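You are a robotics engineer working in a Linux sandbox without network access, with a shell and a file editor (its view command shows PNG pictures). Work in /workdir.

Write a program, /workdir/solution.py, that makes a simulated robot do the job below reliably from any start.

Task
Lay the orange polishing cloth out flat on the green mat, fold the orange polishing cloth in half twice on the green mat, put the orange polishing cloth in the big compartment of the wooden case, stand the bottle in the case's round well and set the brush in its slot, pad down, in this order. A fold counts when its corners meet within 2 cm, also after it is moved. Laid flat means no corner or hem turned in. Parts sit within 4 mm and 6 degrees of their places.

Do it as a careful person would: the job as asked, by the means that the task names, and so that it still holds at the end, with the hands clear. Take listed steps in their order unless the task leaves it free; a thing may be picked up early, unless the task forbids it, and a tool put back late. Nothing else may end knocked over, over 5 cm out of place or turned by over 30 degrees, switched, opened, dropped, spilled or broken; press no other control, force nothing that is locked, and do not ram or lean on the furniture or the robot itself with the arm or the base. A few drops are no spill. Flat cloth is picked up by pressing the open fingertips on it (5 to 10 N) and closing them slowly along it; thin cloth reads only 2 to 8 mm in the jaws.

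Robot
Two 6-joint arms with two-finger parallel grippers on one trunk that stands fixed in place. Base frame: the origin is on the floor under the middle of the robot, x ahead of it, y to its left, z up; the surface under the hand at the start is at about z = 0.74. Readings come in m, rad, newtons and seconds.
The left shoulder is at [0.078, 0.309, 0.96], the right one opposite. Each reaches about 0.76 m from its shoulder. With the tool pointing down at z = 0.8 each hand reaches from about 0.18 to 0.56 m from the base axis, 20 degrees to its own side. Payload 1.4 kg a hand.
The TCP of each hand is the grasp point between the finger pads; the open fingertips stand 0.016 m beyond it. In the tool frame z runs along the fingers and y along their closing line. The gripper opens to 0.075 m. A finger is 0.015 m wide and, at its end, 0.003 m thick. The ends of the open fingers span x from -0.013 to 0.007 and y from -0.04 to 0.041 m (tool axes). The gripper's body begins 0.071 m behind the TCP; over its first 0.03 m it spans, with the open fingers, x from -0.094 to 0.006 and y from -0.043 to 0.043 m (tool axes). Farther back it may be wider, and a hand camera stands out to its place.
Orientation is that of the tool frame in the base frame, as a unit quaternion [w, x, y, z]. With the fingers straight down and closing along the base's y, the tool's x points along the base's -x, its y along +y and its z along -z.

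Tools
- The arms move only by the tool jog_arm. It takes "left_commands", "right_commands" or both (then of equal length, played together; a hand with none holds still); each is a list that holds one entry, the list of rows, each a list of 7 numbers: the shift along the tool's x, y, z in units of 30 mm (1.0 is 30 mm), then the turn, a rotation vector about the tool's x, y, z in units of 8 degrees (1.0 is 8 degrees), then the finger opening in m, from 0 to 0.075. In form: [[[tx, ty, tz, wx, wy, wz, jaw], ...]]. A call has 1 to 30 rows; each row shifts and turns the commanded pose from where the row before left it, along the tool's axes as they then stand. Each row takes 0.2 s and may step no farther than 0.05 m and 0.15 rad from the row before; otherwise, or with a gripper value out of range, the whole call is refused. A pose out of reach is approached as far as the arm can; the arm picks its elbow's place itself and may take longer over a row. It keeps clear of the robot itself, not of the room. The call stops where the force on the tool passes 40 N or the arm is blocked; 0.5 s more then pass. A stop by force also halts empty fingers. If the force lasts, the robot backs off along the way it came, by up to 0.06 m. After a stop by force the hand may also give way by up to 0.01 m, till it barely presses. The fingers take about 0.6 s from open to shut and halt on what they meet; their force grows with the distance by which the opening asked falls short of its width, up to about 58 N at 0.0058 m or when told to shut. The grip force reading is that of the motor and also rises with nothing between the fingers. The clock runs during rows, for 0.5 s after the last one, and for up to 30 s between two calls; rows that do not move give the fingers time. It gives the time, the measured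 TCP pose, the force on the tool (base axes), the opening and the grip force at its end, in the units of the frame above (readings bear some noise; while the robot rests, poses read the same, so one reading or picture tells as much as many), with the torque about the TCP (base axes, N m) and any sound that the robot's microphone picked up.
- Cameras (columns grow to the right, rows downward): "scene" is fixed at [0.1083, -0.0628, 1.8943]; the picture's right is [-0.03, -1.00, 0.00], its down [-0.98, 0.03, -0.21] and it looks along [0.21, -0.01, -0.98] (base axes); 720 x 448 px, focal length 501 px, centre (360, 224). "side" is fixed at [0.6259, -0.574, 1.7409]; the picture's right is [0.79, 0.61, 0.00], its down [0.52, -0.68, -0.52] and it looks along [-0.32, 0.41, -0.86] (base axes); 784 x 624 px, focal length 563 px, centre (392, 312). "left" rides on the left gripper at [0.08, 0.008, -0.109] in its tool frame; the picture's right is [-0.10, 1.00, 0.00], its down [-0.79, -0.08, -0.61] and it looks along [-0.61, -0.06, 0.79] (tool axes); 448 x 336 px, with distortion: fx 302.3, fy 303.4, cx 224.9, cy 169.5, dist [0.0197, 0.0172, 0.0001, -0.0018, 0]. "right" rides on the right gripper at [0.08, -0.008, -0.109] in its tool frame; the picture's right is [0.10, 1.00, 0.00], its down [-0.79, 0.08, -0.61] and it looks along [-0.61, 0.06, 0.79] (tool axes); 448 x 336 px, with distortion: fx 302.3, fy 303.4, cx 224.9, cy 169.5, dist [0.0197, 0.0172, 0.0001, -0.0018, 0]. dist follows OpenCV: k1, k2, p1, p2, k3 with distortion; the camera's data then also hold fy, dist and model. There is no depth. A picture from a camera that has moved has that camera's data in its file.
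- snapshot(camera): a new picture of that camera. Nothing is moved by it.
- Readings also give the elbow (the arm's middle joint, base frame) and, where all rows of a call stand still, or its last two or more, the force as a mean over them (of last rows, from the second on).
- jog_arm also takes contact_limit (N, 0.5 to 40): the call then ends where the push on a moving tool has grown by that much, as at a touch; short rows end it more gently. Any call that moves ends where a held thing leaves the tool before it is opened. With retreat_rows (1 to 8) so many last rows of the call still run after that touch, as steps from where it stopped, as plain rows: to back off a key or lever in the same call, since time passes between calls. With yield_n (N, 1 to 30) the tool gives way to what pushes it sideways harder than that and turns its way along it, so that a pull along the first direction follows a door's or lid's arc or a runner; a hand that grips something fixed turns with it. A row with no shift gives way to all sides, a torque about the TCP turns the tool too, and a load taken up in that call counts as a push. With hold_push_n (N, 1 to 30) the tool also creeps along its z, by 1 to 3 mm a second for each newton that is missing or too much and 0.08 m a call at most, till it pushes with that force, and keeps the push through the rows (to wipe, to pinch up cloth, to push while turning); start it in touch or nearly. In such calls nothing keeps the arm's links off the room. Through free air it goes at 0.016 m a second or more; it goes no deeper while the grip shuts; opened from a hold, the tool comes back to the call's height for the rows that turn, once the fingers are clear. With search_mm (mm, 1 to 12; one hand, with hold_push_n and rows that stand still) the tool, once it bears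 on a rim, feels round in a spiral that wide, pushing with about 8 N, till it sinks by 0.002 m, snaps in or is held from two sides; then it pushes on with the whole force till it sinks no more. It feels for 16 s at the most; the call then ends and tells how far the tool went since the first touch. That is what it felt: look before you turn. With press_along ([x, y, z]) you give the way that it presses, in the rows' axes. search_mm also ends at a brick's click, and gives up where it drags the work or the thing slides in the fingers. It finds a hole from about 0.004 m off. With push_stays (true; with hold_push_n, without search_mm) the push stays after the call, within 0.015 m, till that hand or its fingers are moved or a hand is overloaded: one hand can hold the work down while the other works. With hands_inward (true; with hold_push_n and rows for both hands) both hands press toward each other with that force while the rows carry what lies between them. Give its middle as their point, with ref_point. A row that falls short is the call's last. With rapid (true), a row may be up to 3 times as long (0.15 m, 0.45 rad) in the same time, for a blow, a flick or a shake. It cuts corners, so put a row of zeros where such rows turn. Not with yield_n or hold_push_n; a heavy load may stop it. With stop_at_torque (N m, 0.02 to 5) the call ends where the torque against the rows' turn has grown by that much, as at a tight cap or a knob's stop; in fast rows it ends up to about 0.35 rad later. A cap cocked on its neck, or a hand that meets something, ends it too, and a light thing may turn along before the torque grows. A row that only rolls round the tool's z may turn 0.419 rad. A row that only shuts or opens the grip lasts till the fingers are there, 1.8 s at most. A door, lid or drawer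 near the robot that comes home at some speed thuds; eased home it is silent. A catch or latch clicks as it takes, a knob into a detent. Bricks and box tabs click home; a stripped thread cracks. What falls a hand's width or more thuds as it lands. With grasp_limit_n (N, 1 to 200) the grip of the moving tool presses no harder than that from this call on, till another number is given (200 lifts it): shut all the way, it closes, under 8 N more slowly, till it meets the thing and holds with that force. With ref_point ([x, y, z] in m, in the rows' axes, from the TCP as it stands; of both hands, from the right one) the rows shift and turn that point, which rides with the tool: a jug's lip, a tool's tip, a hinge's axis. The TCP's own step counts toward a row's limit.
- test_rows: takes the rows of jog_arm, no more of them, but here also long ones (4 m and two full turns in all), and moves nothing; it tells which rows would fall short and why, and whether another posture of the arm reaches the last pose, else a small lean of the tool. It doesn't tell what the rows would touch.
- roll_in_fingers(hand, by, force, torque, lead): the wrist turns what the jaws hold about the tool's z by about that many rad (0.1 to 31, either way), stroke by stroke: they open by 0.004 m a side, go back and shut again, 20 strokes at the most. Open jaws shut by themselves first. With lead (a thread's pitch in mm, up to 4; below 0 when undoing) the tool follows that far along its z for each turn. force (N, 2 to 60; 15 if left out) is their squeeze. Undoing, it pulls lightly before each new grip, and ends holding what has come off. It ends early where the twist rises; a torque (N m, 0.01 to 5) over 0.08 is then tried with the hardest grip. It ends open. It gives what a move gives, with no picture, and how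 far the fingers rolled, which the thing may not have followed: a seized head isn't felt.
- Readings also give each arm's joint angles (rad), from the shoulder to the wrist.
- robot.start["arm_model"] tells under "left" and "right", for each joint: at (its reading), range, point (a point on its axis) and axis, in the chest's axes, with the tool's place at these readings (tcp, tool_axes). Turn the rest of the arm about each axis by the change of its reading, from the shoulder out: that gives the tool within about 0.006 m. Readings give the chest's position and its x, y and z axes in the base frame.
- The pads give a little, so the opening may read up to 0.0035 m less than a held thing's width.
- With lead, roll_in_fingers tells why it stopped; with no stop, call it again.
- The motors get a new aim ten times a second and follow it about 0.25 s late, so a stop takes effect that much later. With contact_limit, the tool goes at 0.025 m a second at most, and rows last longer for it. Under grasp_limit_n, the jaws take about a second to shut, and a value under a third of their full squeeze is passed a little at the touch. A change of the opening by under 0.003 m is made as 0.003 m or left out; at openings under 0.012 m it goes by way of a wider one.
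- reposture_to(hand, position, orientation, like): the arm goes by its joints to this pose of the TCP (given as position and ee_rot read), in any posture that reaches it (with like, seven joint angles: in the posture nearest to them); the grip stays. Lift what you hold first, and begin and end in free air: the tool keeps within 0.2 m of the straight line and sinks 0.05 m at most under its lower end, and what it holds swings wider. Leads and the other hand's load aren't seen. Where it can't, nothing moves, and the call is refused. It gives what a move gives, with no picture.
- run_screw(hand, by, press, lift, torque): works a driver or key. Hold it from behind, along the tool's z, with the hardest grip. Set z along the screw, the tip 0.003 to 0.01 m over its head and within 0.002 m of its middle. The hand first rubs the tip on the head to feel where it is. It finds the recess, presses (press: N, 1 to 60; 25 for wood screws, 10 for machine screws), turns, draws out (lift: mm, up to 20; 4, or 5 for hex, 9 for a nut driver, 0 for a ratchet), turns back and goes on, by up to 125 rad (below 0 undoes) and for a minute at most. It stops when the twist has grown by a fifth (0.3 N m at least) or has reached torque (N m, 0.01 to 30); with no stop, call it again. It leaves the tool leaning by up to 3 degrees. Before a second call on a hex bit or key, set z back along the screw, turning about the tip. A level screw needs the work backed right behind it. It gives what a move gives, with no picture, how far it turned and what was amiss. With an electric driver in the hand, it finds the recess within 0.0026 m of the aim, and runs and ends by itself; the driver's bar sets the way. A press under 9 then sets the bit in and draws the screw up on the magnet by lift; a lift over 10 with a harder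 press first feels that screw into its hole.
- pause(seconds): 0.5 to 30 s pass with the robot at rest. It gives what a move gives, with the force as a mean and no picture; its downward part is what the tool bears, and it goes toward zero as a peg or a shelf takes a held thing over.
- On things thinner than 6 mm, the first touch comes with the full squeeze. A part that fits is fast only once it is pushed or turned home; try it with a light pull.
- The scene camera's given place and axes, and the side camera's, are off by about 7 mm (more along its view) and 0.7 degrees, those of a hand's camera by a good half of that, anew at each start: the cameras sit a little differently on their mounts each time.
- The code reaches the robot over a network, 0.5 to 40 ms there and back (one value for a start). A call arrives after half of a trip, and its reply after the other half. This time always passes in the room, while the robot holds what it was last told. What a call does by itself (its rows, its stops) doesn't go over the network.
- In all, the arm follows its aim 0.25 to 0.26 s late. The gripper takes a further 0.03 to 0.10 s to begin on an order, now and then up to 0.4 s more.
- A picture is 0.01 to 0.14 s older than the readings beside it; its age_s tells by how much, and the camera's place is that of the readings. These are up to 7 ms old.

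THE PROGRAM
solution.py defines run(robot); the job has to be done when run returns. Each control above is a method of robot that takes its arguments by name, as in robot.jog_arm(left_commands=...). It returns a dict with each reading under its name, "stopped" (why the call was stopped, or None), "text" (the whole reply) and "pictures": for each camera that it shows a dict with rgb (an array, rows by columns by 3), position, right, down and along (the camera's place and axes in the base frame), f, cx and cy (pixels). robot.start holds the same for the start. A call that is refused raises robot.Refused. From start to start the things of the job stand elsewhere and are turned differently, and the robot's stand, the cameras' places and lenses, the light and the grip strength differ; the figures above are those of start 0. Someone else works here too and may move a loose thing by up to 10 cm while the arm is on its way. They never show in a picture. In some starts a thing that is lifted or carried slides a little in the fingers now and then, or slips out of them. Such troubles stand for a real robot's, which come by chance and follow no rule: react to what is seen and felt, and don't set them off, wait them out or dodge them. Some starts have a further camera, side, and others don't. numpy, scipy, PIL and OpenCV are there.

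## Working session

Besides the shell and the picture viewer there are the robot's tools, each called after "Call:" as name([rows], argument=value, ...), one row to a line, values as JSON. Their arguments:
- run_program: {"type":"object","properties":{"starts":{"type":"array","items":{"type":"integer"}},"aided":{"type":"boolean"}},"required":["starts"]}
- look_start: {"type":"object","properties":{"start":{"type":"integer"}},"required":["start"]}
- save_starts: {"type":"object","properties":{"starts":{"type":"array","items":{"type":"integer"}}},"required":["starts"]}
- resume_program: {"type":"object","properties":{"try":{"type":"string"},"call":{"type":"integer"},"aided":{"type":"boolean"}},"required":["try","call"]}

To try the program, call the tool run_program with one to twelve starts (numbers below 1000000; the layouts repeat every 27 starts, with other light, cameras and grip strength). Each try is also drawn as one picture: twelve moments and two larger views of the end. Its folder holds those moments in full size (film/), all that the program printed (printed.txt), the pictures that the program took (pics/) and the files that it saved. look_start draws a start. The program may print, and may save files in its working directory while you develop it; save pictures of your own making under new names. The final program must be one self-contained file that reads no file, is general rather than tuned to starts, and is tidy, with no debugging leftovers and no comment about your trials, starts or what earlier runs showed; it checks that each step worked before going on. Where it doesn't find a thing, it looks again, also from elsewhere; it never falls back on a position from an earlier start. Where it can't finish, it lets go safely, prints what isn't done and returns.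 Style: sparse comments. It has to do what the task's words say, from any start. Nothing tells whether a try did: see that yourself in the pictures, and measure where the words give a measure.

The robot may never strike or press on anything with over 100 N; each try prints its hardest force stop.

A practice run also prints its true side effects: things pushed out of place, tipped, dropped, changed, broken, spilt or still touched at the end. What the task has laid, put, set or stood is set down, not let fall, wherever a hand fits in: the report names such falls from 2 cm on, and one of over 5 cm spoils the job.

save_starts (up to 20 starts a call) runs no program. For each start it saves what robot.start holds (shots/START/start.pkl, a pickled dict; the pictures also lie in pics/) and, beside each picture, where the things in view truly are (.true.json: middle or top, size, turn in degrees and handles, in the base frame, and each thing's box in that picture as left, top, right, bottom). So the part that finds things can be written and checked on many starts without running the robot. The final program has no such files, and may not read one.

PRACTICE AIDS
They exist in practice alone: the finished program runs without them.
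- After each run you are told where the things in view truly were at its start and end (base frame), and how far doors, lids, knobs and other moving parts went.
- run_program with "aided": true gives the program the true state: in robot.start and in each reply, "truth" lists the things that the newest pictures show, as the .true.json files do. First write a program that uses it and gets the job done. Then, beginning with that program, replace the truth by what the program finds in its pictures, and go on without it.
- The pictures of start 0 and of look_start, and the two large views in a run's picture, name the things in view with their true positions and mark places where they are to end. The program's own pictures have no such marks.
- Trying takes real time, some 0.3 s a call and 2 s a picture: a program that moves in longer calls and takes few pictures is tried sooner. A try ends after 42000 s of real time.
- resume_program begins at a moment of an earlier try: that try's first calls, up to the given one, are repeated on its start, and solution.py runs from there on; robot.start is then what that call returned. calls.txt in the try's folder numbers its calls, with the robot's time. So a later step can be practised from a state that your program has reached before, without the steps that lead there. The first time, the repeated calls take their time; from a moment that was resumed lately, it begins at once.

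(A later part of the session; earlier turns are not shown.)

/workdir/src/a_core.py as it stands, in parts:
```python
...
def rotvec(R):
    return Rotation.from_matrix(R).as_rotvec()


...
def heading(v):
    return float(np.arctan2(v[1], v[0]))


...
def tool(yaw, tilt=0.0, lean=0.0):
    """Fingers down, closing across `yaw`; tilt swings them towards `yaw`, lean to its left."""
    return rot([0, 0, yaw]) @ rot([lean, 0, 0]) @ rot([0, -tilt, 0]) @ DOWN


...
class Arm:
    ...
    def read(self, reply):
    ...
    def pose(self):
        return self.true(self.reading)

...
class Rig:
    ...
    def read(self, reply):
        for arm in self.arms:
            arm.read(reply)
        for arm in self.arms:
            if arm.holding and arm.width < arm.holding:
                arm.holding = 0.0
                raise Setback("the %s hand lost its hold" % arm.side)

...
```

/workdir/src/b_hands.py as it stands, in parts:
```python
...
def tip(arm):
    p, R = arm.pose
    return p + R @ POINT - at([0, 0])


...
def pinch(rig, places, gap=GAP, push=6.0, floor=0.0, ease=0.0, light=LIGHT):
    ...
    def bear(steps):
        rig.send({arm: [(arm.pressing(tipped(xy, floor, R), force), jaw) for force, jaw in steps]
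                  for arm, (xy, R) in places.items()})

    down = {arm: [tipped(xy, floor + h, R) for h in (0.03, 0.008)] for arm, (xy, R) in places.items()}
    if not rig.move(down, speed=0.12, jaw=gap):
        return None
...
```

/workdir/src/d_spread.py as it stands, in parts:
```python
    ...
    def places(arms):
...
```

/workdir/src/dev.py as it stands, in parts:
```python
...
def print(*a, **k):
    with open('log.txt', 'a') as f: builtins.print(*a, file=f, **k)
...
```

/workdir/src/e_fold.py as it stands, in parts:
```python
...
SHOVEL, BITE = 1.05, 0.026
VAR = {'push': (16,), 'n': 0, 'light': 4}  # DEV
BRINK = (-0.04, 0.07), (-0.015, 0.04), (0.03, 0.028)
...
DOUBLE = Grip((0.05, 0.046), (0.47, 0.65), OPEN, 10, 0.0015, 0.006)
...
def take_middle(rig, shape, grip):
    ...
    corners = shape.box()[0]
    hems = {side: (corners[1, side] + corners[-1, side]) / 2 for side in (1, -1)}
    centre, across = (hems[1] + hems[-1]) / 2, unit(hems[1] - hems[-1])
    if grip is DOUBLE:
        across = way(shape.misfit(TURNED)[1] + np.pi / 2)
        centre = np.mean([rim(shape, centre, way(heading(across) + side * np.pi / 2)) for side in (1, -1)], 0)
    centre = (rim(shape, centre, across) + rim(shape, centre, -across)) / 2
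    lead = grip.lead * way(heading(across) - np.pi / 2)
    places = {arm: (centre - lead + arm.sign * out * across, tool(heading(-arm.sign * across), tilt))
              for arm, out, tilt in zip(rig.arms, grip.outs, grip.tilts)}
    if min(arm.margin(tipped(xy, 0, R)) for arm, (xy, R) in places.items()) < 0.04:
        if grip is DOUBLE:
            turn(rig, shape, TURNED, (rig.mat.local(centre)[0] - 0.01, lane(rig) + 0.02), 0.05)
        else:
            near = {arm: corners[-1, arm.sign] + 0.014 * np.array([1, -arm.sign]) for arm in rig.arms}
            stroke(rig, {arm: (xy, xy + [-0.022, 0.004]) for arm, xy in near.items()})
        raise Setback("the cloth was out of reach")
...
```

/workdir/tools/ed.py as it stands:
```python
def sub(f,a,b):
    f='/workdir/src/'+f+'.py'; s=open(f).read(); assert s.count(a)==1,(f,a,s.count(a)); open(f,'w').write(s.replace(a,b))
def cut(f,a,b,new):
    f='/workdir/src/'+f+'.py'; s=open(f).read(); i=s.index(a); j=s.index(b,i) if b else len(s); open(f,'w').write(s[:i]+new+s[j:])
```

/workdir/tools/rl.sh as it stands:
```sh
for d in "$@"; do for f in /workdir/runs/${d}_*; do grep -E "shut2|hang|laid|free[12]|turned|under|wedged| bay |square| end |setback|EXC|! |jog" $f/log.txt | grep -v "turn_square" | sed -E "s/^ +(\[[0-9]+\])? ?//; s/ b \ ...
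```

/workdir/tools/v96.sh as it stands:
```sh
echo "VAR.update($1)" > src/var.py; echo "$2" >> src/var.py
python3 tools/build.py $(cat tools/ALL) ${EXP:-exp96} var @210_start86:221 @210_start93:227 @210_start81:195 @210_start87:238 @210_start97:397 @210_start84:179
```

View /workdir/view/t.png

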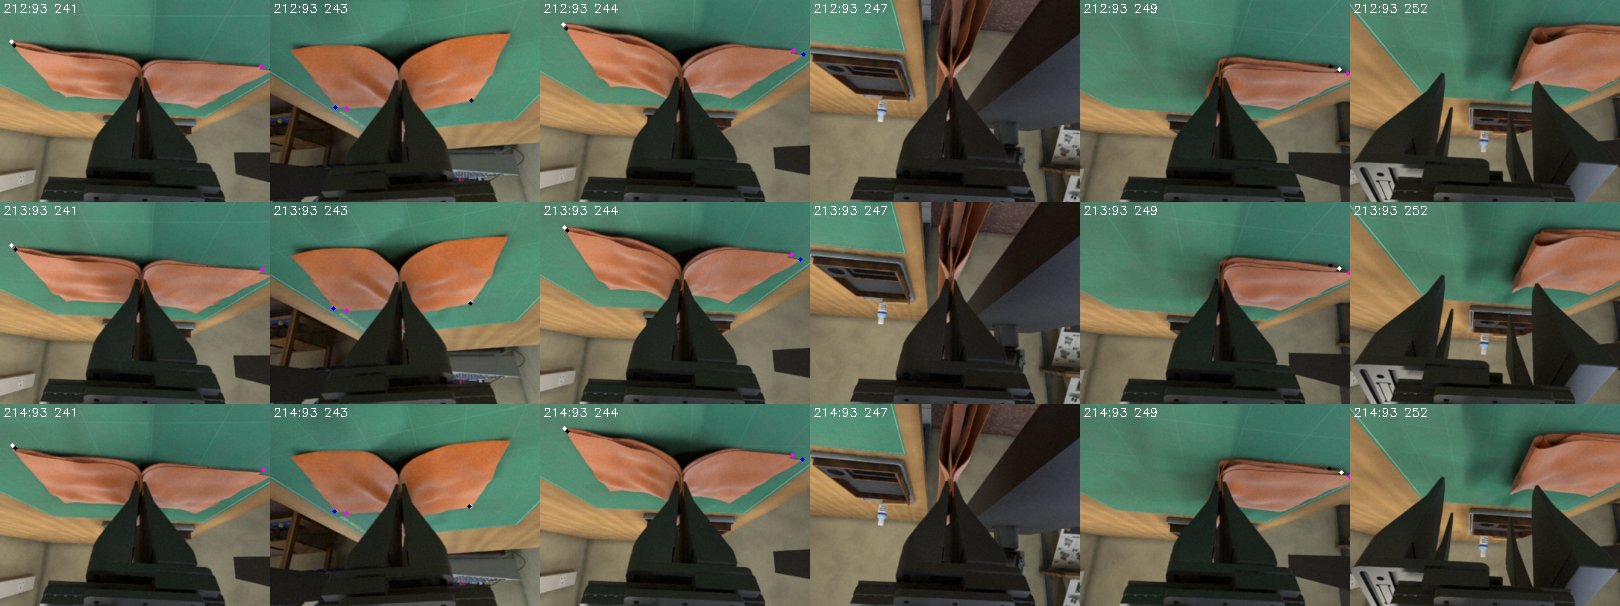

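```bash
cd /workdir && sed -n 163,272p src/a_core.py; python3 - <<'E'
exec(open('tools/ed.py').read())
sub('b_hands','''                  for arm, (xy, R) in places.items()})

    down =''','''                  for arm, (xy, R) in places.items()})
        if gap > 0.07: print('   jog', *['%s x%.1f z%.1f l%.1f' % (a.side[0], 1e3 * (tip(a)[0] - xy[0]), 1e3 * tip(a)[2], np.degrees(rotvec(a.pose[1] @ R.T)[1])) for a, (xy, R) in places.items()])  # DEV

    down =''')
sub('e_fold',"tool(heading(-arm.sign * across), tilt))","tool(heading(-arm.sign * across), tilt, arm.sign * VAR['lean'] * (grip is DOUBLE)))")
sub('e_fold',"'light': 4}","'light': 4, 'lean': 0}")
E
sh tools/v96.sh "light=4,lean=0.06"
```

```text
PLAY = np.radians([0, 0, 0, 0.08, 0.14, 0])
# base shift and tilt, six joint zeros, camera shift and turn, the base's own share of shift and yaw
PRIOR = np.array([0.02, 0.012, 0.003, 0.004, 0.014, 0.012, 0.008, 0.01, 0.05, 0.025, 0.06,
                  0.006, 0.004, 0.007, 0.007, 0.005, 0.005, 0.006, 0.006, 0.012])


class Arm:
    """Kinematics of one arm, as read from the motors and as calibrated against the mat."""

    def __init__(self, side, start):
        self.side = side
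        self.sign = s = 1 if side == "left" else -1
        self.base = np.array([0.06, 0.3 * s])
        self.pivots = np.array([[0.06, 0, 0.9191], [0.08, 0, 0.96], [0.08, 0, 1.224], [0.325, 0, 1.284],
                                [0.3645, 0, 1.21], [0.325, 0, 1.1747]]) + [0, 0.3 * s, 0]
        self.axes = np.array([[0, 0, -s], [0, 1, 0], [0, 1, 0], [0, 1, 0], [s, 0, 0], [0, 0, s]], float)
        self.rest_tcp = np.array([0.281, 0.3 * s, 1.0437])
        self.lens = np.array([0.0802, 0.0078, -0.1102] if s > 0 else [0.0792, -0.0067, -0.1089])
        self.lens_axes = rot(np.radians([-28.45, -31.36, 91.71] if s > 0 else [-30.55, -27.72, 81.04]))
        self.error = np.zeros(len(PRIOR))
        self.jaw = OPEN
        self.holding = 0.0
        self.body = 0.0
        self.astray = False
        self.read(start)
        self.command = self.reading

    def read(self, reply):
        w, x, y, z = reply[self.side + "_ee_rot"]
        self.reading = (np.array(reply[self.side + "_position"], float),
                        Rotation.from_quat([x, y, z, w]).as_matrix())
        self.q = np.array(reply[self.side + "_joint angles"], float)[[0, 1, 3, 4, 5, 6]]
        self.width = reply[self.side + "_grip_width"]
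        self.grip = reply[self.side + "_grasp_force"]
        self.force = np.array(reply.get(self.side + "_mean force", reply[self.side + "_wrist_force"]), float)

    def chain(self, q, R=np.eye(3), t=np.zeros(3)):
        pivots, axes = np.zeros((6, 3)), np.zeros((6, 3))
        for i, (o, a) in enumerate(zip(self.pivots, self.axes)):
            pivots[i], axes[i] = R @ o + t, R @ a
            turn = rot(a * (q[i] - REST[i]))
            R, t = R @ turn, t + R @ (o - turn @ o)
        return (R @ self.rest_tcp + t, R @ DOWN), pivots, axes

    def joints(self, pose):
        """Joint angles for a pose, and how far each stays inside its range."""
        p, R = pose
        w = p + R @ WRIST - [*self.base, 0.96]
        yaw = np.arctan2(w[1], w[0])
        M = rot([0, 0, -yaw]) @ R @ DOWN
        pitch, swing = np.arctan2(M[0, 2], M[2, 2]), np.arcsin(np.clip(-M[1, 2], -1, 1))
        roll = np.arctan2(M[1, 0], M[1, 1])
        r, z = np.hypot(w[0], w[1]) - 0.02 + 0.074 * np.sin(pitch), w[2] + 0.074 * np.cos(pitch)
        upper, fore = 0.264, np.hypot(0.245, 0.06)
        c = (r * r + z * z - upper ** 2 - fore ** 2) / (2 * upper * fore)
        bend = np.arccos(np.clip(c, -1, 1))
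        shoulder = np.arctan2(r, z) - np.arctan2(fore * np.sin(bend), upper + fore * np.cos(bend))
        elbow = bend - np.arctan2(0.245, 0.06)
        s = self.sign
        q = np.array([-s * yaw, shoulder, elbow, pitch - shoulder - elbow, s * swing, s * roll]) + REST
        slack = q - LOW
        slack[2] = 1.07 * (0.966 - c)
        return q, np.minimum(slack, HIGH - q)

    def true_chain(self, q):
        (p, R), o, a = self.chain(q)
        wrist = p + R @ WRIST
        masses = np.array([1.2, 1.0, 0.45, 0.4, 0.35, 0.75])
        centres = np.array([(o[1] + o[2]) / 2, (o[2] + o[3]) / 2, o[3], (o[3] + wrist) / 2, wrist,
                            p + R @ [-0.035, 0, -0.09]])
        load = np.zeros(6)
        for i, first in ((1, 0), (2, 1), (3, 3), (4, 4)):
            arm = masses[first:] @ (centres[first:] - o[i])
            load[i] = 9.81 * (a[i, 1] * arm[0] - a[i, 0] * arm[1])
        e = self.error
        # Of the base's error, less shows as the elbow straightens; the mat's share of it stays.
        own, tilt = np.array([e[6:9] @ [-0.084, 0.18, 0.24] + e[17], e[18], e[2]]), np.array([e[3], e[4], 0])
        lever, slip = np.cross(a[2], o[3] - o[2]), own + np.cross(tilt, o[3] - o[0])
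        shown = (1 + (slip @ (o[3] - o[1]) / (0.155 * abs(lever @ (o[3] - o[1])) + 1e-5)) ** 20) ** -0.05
        R = rot(shown * tilt - (1 - shown) * e[19] * UP)
        q = q + e[5:11] + SAG * load + PLAY * np.tanh(load / 0.1)
        return self.chain(q, R, e[:3] - (1 - shown) * own + o[0] - R @ o[0])

    def true(self, pose):
        """Where the tool really is when the motors read `pose`."""
        q = self.joints(pose)[0]
        (p0, R0), (p1, R1) = self.chain(q)[0], self.true_chain(q)[0]
        return p1 + pose[0] - p0, R1 @ rot(rotvec(R0.T @ pose[1]))

    def nominal(self, pose):
        guess = pose
        for _ in range(6):
            p, R = self.true(guess)
            guess = guess[0] + pose[0] - p, rot(rotvec(pose[1] @ R.T @ guess[1]))
            if norm(pose[0] - p) < 0.0005:
                break
        return guess

    def margin(self, pose):
        rough = self.joints(pose)[1].min()
        return self.joints(self.nominal(pose))[1].min() if -0.2 < rough < 0.35 else rough

    @property
    def pose(self):
        return self.true(self.reading)

    @property
    def aim(self):
        return self.true(self.command)
```

Call:
resume_program(try="210_start93", call=227, aided=true)

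```text
start 93: the program ran to its end; ended at 401 s after 26 calls; force stops 0; side effects: none; picture: runs/215_start93/film.png
truly, at the start (base frame, m): orange polishing cloth middle [0.416, -0.271, 0.757], its own corners [[0.419, -0.165, 0.741], [0.416, -0.246, 0.741], [0.467, -0.361, 0.741], [0.456, -0.253, 0.741]], 25% lying open; green mat top [0.475, -0.005, 0.74], turned -90.0 degrees; big compartment of the wooden case top [0.435, 0.348, 0.75], turned -90.0 degrees; cleaner bottle middle [0.471, 0.583, 0.789], turned -25.0 degrees; record brush middle [0.399, 0.482, 0.76], turned -81.0 degrees; cleaning job tray middle [0.435, 0.36, 0.747], turned -90.0 degrees; wooden case middle [0.435, 0.318, 0.758], turned -90.0 degrees
truly, at the end (base frame, m): orange polishing cloth middle [0.4, -0.002, 0.743], its own corners [[0.334, -0.048, 0.742], [0.344, -0.074, 0.747], [0.352, -0.077, 0.741], [0.349, -0.056, 0.745]], 28% lying open; green mat top [0.475, -0.005, 0.74], turned -90.0 degrees; big compartment of the wooden case top [0.435, 0.348, 0.75], turned -90.0 degrees; cleaner bottle middle [0.471, 0.583, 0.789], turned -25.0 degrees; record brush middle [0.399, 0.482, 0.76], turned -81.0 degrees; wooden case middle [0.435, 0.318, 0.758], turned -90.0 degrees; cleaning job tray middle [0.435, 0.36, 0.747], turned -90.0 degrees
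truly, parts that move: channel one fader slides from 0 (shut) to 70 (open) mm: 0 at the start, 0 to 0 on the way, 0 at the end; channel two fader slides from 0 (shut) to 70 (open) mm: 8 at the start, 8 to 8 on the way, 8 at the end; channel three fader slides from 0 (shut) to 70 (open) mm: 4 at the start, 4 to 4 on the way, 4 at the end; channel four fader slides from 0 (shut) to 70 (open) mm: 0 at the start, 0 to 0 on the way, 0 at the end; channel five fader slides from 0 (shut) to 70 (open) mm: 8 at the start, 8 to 8 on the way, 8 at the end; channel six fader slides from 0 (shut) to 70 (open) mm: 4 at the start, 4 to 4 on the way, 4 at the end
```

```bash
cd /workdir; sh tools/rl.sh 215
```

```text
215_start93 jog l x-1.1 z0.9 l0.3 r x-0.6 z1.9 l0.7|jog l x-13.5 z1.5 l2.5 r x-7.8 z2.2 l2.0|jog l x-7.5 z1.4 l1.5 r x-1.1 z2.9 l0.2|shut [-15,-22,20,21] [7,5,-11,-6] w 2127|hang2 34 [[-11,-8,20],[20,-22,6],[6,-26,4]]|laid2 34 [[14,-9,3],[18,-29,-1],[10,-26,5]]|free2 34 [[15,-8,3],[18,-29,-1],[10,-26,5]]|
```

```bash
cd /workdir && wc -l src/*.py && cat src/e_fold.py
```

```text
   652 src/a_core.py
   217 src/b_hands.py
   151 src/c_see.py
   477 src/d_spread.py
   111 src/dev.py
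   279 src/e_fold.py
    47 src/exp1.py
    36 src/exp10.py
    16 src/exp11.py
    21 src/exp12.py
    22 src/exp13.py
     4 src/exp14.py
    15 src/exp15.py
    21 src/exp16.py
    29 src/exp17.py
    18 src/exp18.py
     5 src/exp19.py
    19 src/exp2.py
    19 src/exp20.py
    30 src/exp21.py
    27 src/exp22.py
    21 src/exp23.py
    21 src/exp24.py
    40 src/exp25.py
    46 src/exp26.py
    66 src/exp27.py
    49 src/exp28.py
    28 src/exp29.py
    60 src/exp3.py
    33 src/exp30.py
    57 src/exp31.py
    51 src/exp32.py
    11 src/exp33.py
    23 src/exp34.py
    34 src/exp35.py
    27 src/exp36.py
    47 src/exp37.py
    72 src/exp38.py
    37 src/exp4.py
    16 src/exp40.py
    18 src/exp41.py
    30 src/exp42.py
    31 src/exp43.py
    10 src/exp44.py
    36 src/exp45.py
    21 src/exp46.py
    21 src/exp47.py
    20 src/exp48.py
     8 src/exp49.py
    25 src/exp5.py
    38 src/exp50.py
    19 src/exp51.py
    32 src/exp52.py
    12 src/exp53.py
    36 src/exp54.py
    10 src/exp55.py
    64 src/exp56.py
    13 src/exp57.py
    39 src/exp58.py
    25 src/exp59.py
    36 src/exp6.py
     9 src/exp60.py
    19 src/exp61.py
    29 src/exp62.py
    18 src/exp63.py
     5 src/exp64.py
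    17 src/exp65.py
    22 src/exp66.py
    28 src/exp7.py
    58 src/exp70.py
    42 src/exp71.py
    10 src/exp72.py
    58 src/exp73.py
     6 src/exp74.py
    10 src/exp75.py
    34 src/exp76.py
    35 src/exp77.py
    22 src/exp78.py
    24 src/exp79.py
     5 src/exp8.py
    41 src/exp80.py
    34 src/exp81.py
    20 src/exp82.py
    12 src/exp83.py
    21 src/exp84.py
     9 src/exp85.py
     8 src/exp86.py
    13 src/exp87.py
    21 src/exp88.py
    36 src/exp89.py
    50 src/exp9.py
    20 src/exp90.py
    29 src/exp91.py
    20 src/exp92.py
    21 src/exp93.py
     9 src/exp94.py
    11 src/exp95.py
     5 src/exp96.py
    49 src/exp_cal.py
   191 src/f_things.py
     4 src/full.py
   237 src/g_stow.py
    33 src/h_run.py
    43 src/k.py
    45 src/kin0.py
   167 src/old_fold.py
     2 src/var.py
    61 src/x_book.py
    50 src/x_flip.py
    58 src/x_single.py
    32 src/x_smooth.py
    33 src/x_trial.py
    54 src/x_util.py
  5389 total


# ---------------------------------------------------------------- folding and packing the cloth

FOUR_LAYERS = 0.0021
SHOVEL, BITE = 1.05, 0.026
VAR = {'push': (16,), 'n': 0, 'light': 4, 'lean': 0}  # DEV
BRINK = (-0.04, 0.07), (-0.015, 0.04), (0.03, 0.028)
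Grip = namedtuple("Grip", "outs tilts gap push lead stack")
SINGLE = Grip((0.076, 0.076), (0.47, 0.47), GAP, 6, 0.0025, 0.004)
DOUBLE = Grip((0.05, 0.046), (0.47, 0.65), OPEN, 10, 0.0015, 0.006)


def unmoved(view, shape):
    """Whether a hand's camera still finds the cloth where the survey did."""
    cloth, bare = (view.sample(mask, shape.grid.points(height)) > 0.5
                   for mask, height in zip(cloth_pixels(view), (0.01, 0.002)))
    depth = shape.depth()
    steep = np.linalg.norm(shape.grid.xy - view.pos[:2], axis=-1) < 1.6 * (view.pos[2] - TABLE)
    wrong = steep & bare & (depth > 0.012) | largest(steep & cloth) & (depth < -0.015) & (depth > -0.035)
    if wrong.sum() * shape.grid.step ** 2 > 1e-4: print('   unmoved', int(wrong.sum() * shape.grid.step ** 2 * 1e6)); _moved.append((view.__dict__, shape.mask, shape.grid.origin)); pickle.dump(_moved, open('moved.pkl', 'wb'))  # DEV
    return wrong.sum() * shape.grid.step ** 2 < 0.001


def halved(rig, places, lead):
    """Raises the ridge a little and tells whether the cloth then reaches equally far on both sides of each hand."""
    rig.move({arm: tipped(xy, 0.03, R) for arm, (xy, R) in places.items()}, speed=0.08, rest=1)
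    spans = []
    for arm in places:
        view, grip, yaw = rig.look(arm), tip(arm)[:2] + lead, facing(arm.pose[1])
        for side in (1, -1):
            points = np.array([[at(grip + t * way(yaw) + s * way(yaw + side * np.pi / 2), 0.002)
                                for s in np.arange(0.05, 0.135, 0.001)] for t in np.arange(0, 0.025, 0.003)])
            spans.append(0.05 + 0.001 * np.median(view.sample(cloth_pixels(view)[0], points).sum(1)))
        keep(rig, 'tent', [view]); c = (own(rig)[:, :2] - grip) @ rot([0, 0, yaw])[:2, :2]; c = c[c[:, 0] < 0.1]; c = c[np.argsort(-c[:, 1])]; print('  [%d] tent' % rig.robot.n, arm.side[0], mm(spans[-2:]), 'true', mm(c[:, 1]), mm(c[:, 0]), 'w', mm(arm.width * 10))  # DEV
    return np.ptp(spans) < 0.012


def take_middle(rig, shape, grip):
    """Both hands pinch the cloth's middle line, each on its own side."""
    corners = shape.box()[0]
    hems = {side: (corners[1, side] + corners[-1, side]) / 2 for side in (1, -1)}
    centre, across = (hems[1] + hems[-1]) / 2, unit(hems[1] - hems[-1])
    if grip is DOUBLE:
        across = way(shape.misfit(TURNED)[1] + np.pi / 2)
        centre = np.mean([rim(shape, centre, way(heading(across) + side * np.pi / 2)) for side in (1, -1)], 0)
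    centre = (rim(shape, centre, across) + rim(shape, centre, -across)) / 2
    lead = grip.lead * way(heading(across) - np.pi / 2)
    places = {arm: (centre - lead + arm.sign * out * across, tool(heading(-arm.sign * across), tilt, arm.sign * VAR['lean'] * (grip is DOUBLE)))
              for arm, out, tilt in zip(rig.arms, grip.outs, grip.tilts)}
    if min(arm.margin(tipped(xy, 0, R)) for arm, (xy, R) in places.items()) < 0.04:
        if grip is DOUBLE:
            turn(rig, shape, TURNED, (rig.mat.local(centre)[0] - 0.01, lane(rig) + 0.02), 0.05)
        else:
            near = {arm: corners[-1, arm.sign] + 0.014 * np.array([1, -arm.sign]) for arm in rig.arms}
            stroke(rig, {arm: (xy, xy + [-0.022, 0.004]) for arm, xy in near.items()})
        raise Setback("the cloth was out of reach")
    above = {arm: tipped(centre + arm.sign * 0.116 * across, 0.06, R) for arm, (xy, R) in places.items()}
    must(rig.swing(above, jaw=grip.gap))
    must(all(unmoved(rig.look(arm), shape) for arm in places), "the cloth has been moved")
    c0 = own(rig)[rig.order]  # DEV
    push = grip.push
    if grip is DOUBLE: push = VAR['push'][VAR['n'] % len(VAR['push'])]; VAR['n'] += 1  # DEV
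    good = pinch(rig, places, grip.gap, push, ease=0.019, light=VAR['light'] if grip is DOUBLE else LIGHT)
    if grip is DOUBLE: print('  [%d] shut2 g%d e19 tilt 0' % (rig.robot.n, grip.gap * 100000 + push), *[str(mm(x)).replace(' ', '') for x in ((c0[:, :2] - centre) @ way(heading(across) + np.pi / 2), (shot(rig, rig.right, 'f') or own(rig)[rig.order] - c0)[:, :2] @ way(heading(across) + np.pi / 2), (own(rig)[rig.order] - c0)[:, :2] @ across)], 'w', mm(rig.left.width * 10) * 100 + mm(rig.right.width * 10))  # DEV
    if not (good and (halved(rig, places, lead) if grip is SINGLE else 0.0021 < rig.right.width < 0.006 and (halved(rig, places, lead) or True))):
        iron(rig, places, min(grip.gap + 0.004, OPEN), 0.4 * grip.push)
        raise Setback("the pinch missed the middle")
    say(rig, 'pinched')  # DEV


def fold(rig, shape, grip, crease):
    """Both hands lift the cloth by its middle line and draw it over the table's edge, one half on the other."""
    mat = rig.mat
    take_middle(rig, shape, grip)
    span, (x, y) = between(rig) + 0.006, mat.local((tip(rig.left) + tip(rig.right)) / 2)

    def pose(arm, xy, height):
        R = tool(mat.yaw - arm.sign * np.pi / 2, grip.tilts[arm is rig.right])
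        return tipped(xy, height, R) if arm.margin(tipped(xy, height, R)) > 0.06 else nearest(rig, arm, xy, height, R)

    def go(path, y=lane(rig), span=span, **options):
        goals = {arm: [pose(arm, mat.point(x, y + arm.sign * span / 2), height) for x, height in path] for arm in rig.arms}
        must(rig.move(goals, **options) or not rig.left.holding)

    go([(x - 0.01, 0.06), (x - 0.06, 0.14)], y, speed=0.1)
    go([(rig.edge - 0.045, 0.14)], rest=2)
    rel(rig, 'hang' + '12'[grip is DOUBLE], mat.yaw)  # DEV
    go([*[(rig.edge + s, height) for s, height in BRINK], (rig.edge + 0.075, grip.stack), (crease, grip.stack)], speed=0.12, rest=1)
    rel(rig, 'laid' + '12'[grip is DOUBLE], mat.yaw)  # DEV
    rig.left.holding = rig.right.holding = 0.0
    go([(crease + 0.012, 0.008)], speed=0.06, jaw=0.02, rest=2)
    go([(crease + 0.022 + grip.gap / 2, 0.01), (crease + 0.032 + grip.gap / 2, 0.05)], speed=0.06, jaw=OPEN)
    rel(rig, 'free' + '12'[grip is DOUBLE], mat.yaw)  # DEV
    go([(crease, 0.08)], span=0.23)


def fold_once(rig, shape):
    ordered(rig)  # DEV
    fold(rig, shape, SINGLE, np.clip(rig.mat.local([0.48, 0])[0], -0.005, 0.05) - 0.015)


def fold_twice(rig, shape):
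    fold(rig, shape, DOUBLE, -0.03 - 0.015 * remote(rig))


def turn(rig, shape, size, place, angle=np.pi / 2):
    """The right hand's open fingertips bear on the folded cloth, turn it and slide it to this place on the mat."""
    def pose(share, height):
        *xy, yaw = first + share * (last - first)
        return tipped(xy, height, tool(yaw - 0.35, 0.45))

    arm, first = rig.right, np.hstack(shape.misfit(size)[:2])
    last = np.r_[rig.mat.point(*place), rig.mat.yaw + angle]
    must(rig.swing({arm: pose(0, 0.07)}, jaw=OPEN) and unmoved(rig.look(arm), shape), "the cloth has been moved")
    must(rig.move({arm: [pose(0, height) for height in (0.03, 0.006)]}, speed=0.12))
    rig.send({arm: [(arm.pressing(pose(share, 0), 4), OPEN) for share in np.r_[0, 0, np.linspace(0, 1.07, 19), 1.07, 1]]})
    rig.move({arm: [pose(1, height) for height in (0.01, 0.04)]}, speed=0.12)
    rel(rig, 'turned', rig.mat.yaw)  # DEV


def turn_strip(rig, shape):
    turn(rig, shape, STRIP, (-0.015 - 0.02 * remote(rig), lane(rig)), np.pi / 2 + 0.1)


def turn_square(rig, shape):
    turn(rig, shape, SQUARE, (-0.045, -0.005))


def rim(shape, centre, outward):
    """The middle of the outline's side that faces this way."""
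    d = shape.ring - centre
    far = (d @ outward)[(np.abs(cross(d, outward)) < 0.03) & (d @ outward > 0.03)]
    must(len(far), "the cloth has been moved")
    return centre + np.median(far) * outward


def scoop(rig, shape):
    """The right hand pins the folded cloth while a finger of the left one slides under its crease. Unlike a pinch,
    this takes all layers and does not shift them."""
    arm, pin = rig.arms
    centre, yaw, _ = shape.misfit(SQUARE)
    outward, R = way(yaw + np.pi / 2), tool(yaw, 0, -SHOVEL)
    crease = rim(shape, centre, outward)

    def shovel(out, height, width=0.04, push=0):
        toe = np.array([-0.003, width / 2 + 0.003, TIP])
        pose = at(crease + out * outward, height) - R @ toe, R
        return (arm.pressing(pose, push, toe), width) if push else pose

    def pinning(height):
        return tipped(crease - 0.085 * outward, height, tool(yaw + np.pi / 2, 0.45))

    must(arm.margin(shovel(-BITE, 0)) > 0.03, "the cloth is out of reach")
    must(rig.swing({arm: shovel(0.04, 0.07), pin: pinning(0.07)}, jaw=OPEN))
    must(unmoved(rig.look(pin), shape), "the cloth has been moved")
    arm.jaw = 0.04
    must(rig.move({arm: [shovel(0.015, h) for h in (0.03, 0.008)], pin: [pinning(h) for h in (0.03, 0.008)]}, speed=0.1))
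    rig.send({pin: [(pin.pressing(pinning(0.003), 4), OPEN)],
              arm: [shovel(out, 0, push=1.5) for out in np.r_[0.015, 0.015, np.linspace(0.015, -BITE, 6), -BITE]]})
    rel(rig, 'under', yaw + np.pi / 2, arm); shot(rig, pin, 'f')  # DEV
    rig.send({arm: [(arm.nominal(shovel(-BITE, 0.002, width)), width) for width in (0.03, 0.02, 0.01, 0, 0, 0)]})
    rig.move({pin: [pinning(h) for h in (0.01, 0.05)]}, speed=0.12)
    rig.park(pin)
    rel(rig, 'wedged 0 w%d' % (arm.width * 1e4), yaw + np.pi / 2, arm)  # DEV
    if not (clasps(arm) and arm.width > FOUR_LAYERS):
        unclasp(rig, [arm], 0.012)
        rig.move({arm: [shovel(0.01, h, 0.012) for h in (0.004, 0.04)]}, speed=0.1)
        raise Setback("the left hand did not get under all layers")
    return crease - BITE * outward


def tow(rig, arm, tilt, path, speed=0.1):
    """Draws the cloth by the crease in the jaws through (x, y, height, lean); the hand turns as the cloth trails."""
    last, course, poses = np.r_[tip(arm), path[0][3]], facing(arm.aim[1]) + arm.sign * np.pi / 2, []
    for stop in path:
        for *xy, height, lean in np.linspace(last, stop, int(norm(stop[:3] - last[:3]) / 0.018) + 2)[1:]:
            course = heading(xy - last[:2] + 0.08 * way(course))
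            poses.append(nearest(rig, arm, xy, height, tool(course - arm.sign * np.pi / 2, tilt, -arm.sign * lean)))
            last = np.r_[xy, height, lean]
    must(rig.move({arm: poses}, speed=speed))


def pack(rig, shape):
    """The left hand tows the cloth over the case's rim into the bay; hanging free, its layers would fan out."""
    arm, case = rig.left, rig.case
    grip, tilt = scoop(rig, shape), 0
    path = (-0.185, 0.048, 0.9), (-0.05, 0.048, 0.7), (0.0, 0.034, 0.6), (0.046, 0.022, 0.5)
    tow(rig, arm, tilt, [np.r_[grip + [0, 0.03], 0.025, SHOVEL],
                         *(np.r_[case.point(BAY + [0, s]), height, lean] for s, height, lean in path)])
    yaw = heading(case.R[:, 1]) - np.pi / 2
    rel(rig, 'bay', yaw + np.pi / 2, arm)  # DEV
    unclasp(rig, [arm], 0.018)
    rig.move({arm: [nearest(rig, arm, case.point(BAY + [0, s]), height, tool(yaw, tilt, -lean))
                    for s, height, lean in ((0.06, 0.028, 0.3), (0.07, 0.06, 0.3), (0.06, 0.1, 0.3))]}, speed=0.08)


def on_case(rig):
    """The cloth in or on the case, whose wood is of its hue but darker."""
    rig.left.jaw = OPEN
    view = inspect(rig, rig.left, at(rig.case.point(BAY), FLOOR), 0.24)
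    keep(rig, 'bay', [view])  # DEV
    return Shape([view], Grid(rig.case.point((0, 0)), 0.24, 0.001), height=FLOOR + 0.004, dimmest=-0.55)


def is_packed(rig):
    shape = on_case(rig)
    if shape.area > 0.001: print('   bay', spreadof(rig), mm(shape.misfit(SQUARE)[2]), mm(np.ptp(shape.ring, axis=0)), mm(np.abs([rig.case.local(xy) - BAY for xy in shape.ring]).max(0)))  # DEV
    return shape.fits(SQUARE, 0.014) and max(np.abs(rig.case.local(xy) - BAY).max() for xy in shape.ring) < 0.083


def fetch(rig):
    """Takes hold of the cloth if it lies in the case or on top of it."""
    arm = rig.left
    for _ in range(3):
        rig.park()
        on_table = survey(rig).area
        shape = on_case(rig)
        in_bay = np.abs((shape.grid.xy - rig.case.point(BAY)) @ rig.case.R[:2, :2]).max(-1) < 0.045
        if shape.area > 0.001 and shape.depth()[in_bay].max() > 0.02:
            spot = shape.deepest(in_bay), FLOOR
        elif shape.area > 0.001 and on_table < 0.003 and shape.depth().max() > 0.015:
            spot = shape.deepest(), RIM
        else:
            return False
        if take_top(rig, [arm], *spot):
            return True
        release(rig, [arm])
    return False


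def advance(rig, step, shape, size, within):
    """Tries the step as long as the cloth's outline is of this size; returns the outline that comes of it."""
    for _ in range(4):
        must(shape.fits(size, within), "the cloth lies askew")
        done = False
        try:
            step(rig, shape)
            done = True
        except Setback as setback:
            print('  setback', step.__name__, setback)  # DEV
            must(not any(arm.holding for arm in rig.arms), setback)
        release(rig, rig.arms)
        shape = survey(rig)
        say(rig, step.__name__ + ' %s' % (mm([shape.misfit(z)[2] for z in (FLAT, STRIP, TURNED, SQUARE)]) if shape.area > 0.001 else None))  # DEV
        if done:
            return shape
    raise Setback("the hands did not get hold of the cloth")


def is_square(rig, shape):
    view = inspect(rig, rig.right, at(shape.centre), 0.2)
    rig.park()
    keep(rig, 'sq', [view])  # DEV
    shape = Shape([view], Grid(shape.centre, 0.14, 0.001), rig.obstacles, 0.005)
    if shape.area > 0.001: print('   square', spreadof(rig), mm(shape.misfit(SQUARE)[2]), mm(cv2.minAreaRect(shape.ring.astype(np.float32))[1]))  # DEV
    return shape.fits(SQUARE, 0.016)


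def fold_and_pack(rig, shape):
    shape = advance(rig, fold_once, shape, FLAT, 0.012)
    shape = advance(rig, turn_strip, shape, STRIP, 0.014)
    shape = advance(rig, fold_twice, shape, TURNED, 0.016)
    shape = advance(rig, turn_square, shape, SQUARE, 0.03)
    must(shape.area > 0.001 and is_square(rig, shape), "the corners do not meet")
    locate_case(rig)
    advance(rig, pack, shape, SQUARE, 0.03)
    must(is_packed(rig), "the cloth does not lie folded in the case")


def put_cloth_away(rig):
    for attempt in range(12):
        try:
            return fold_and_pack(rig, spread(rig, attempt > 0))
        except Setback as setback:
            print("Spreading the cloth anew:", setback)
        if not any(arm.holding for arm in rig.arms):
            fetch(rig)
    raise Failed("the cloth would not stay folded")
```

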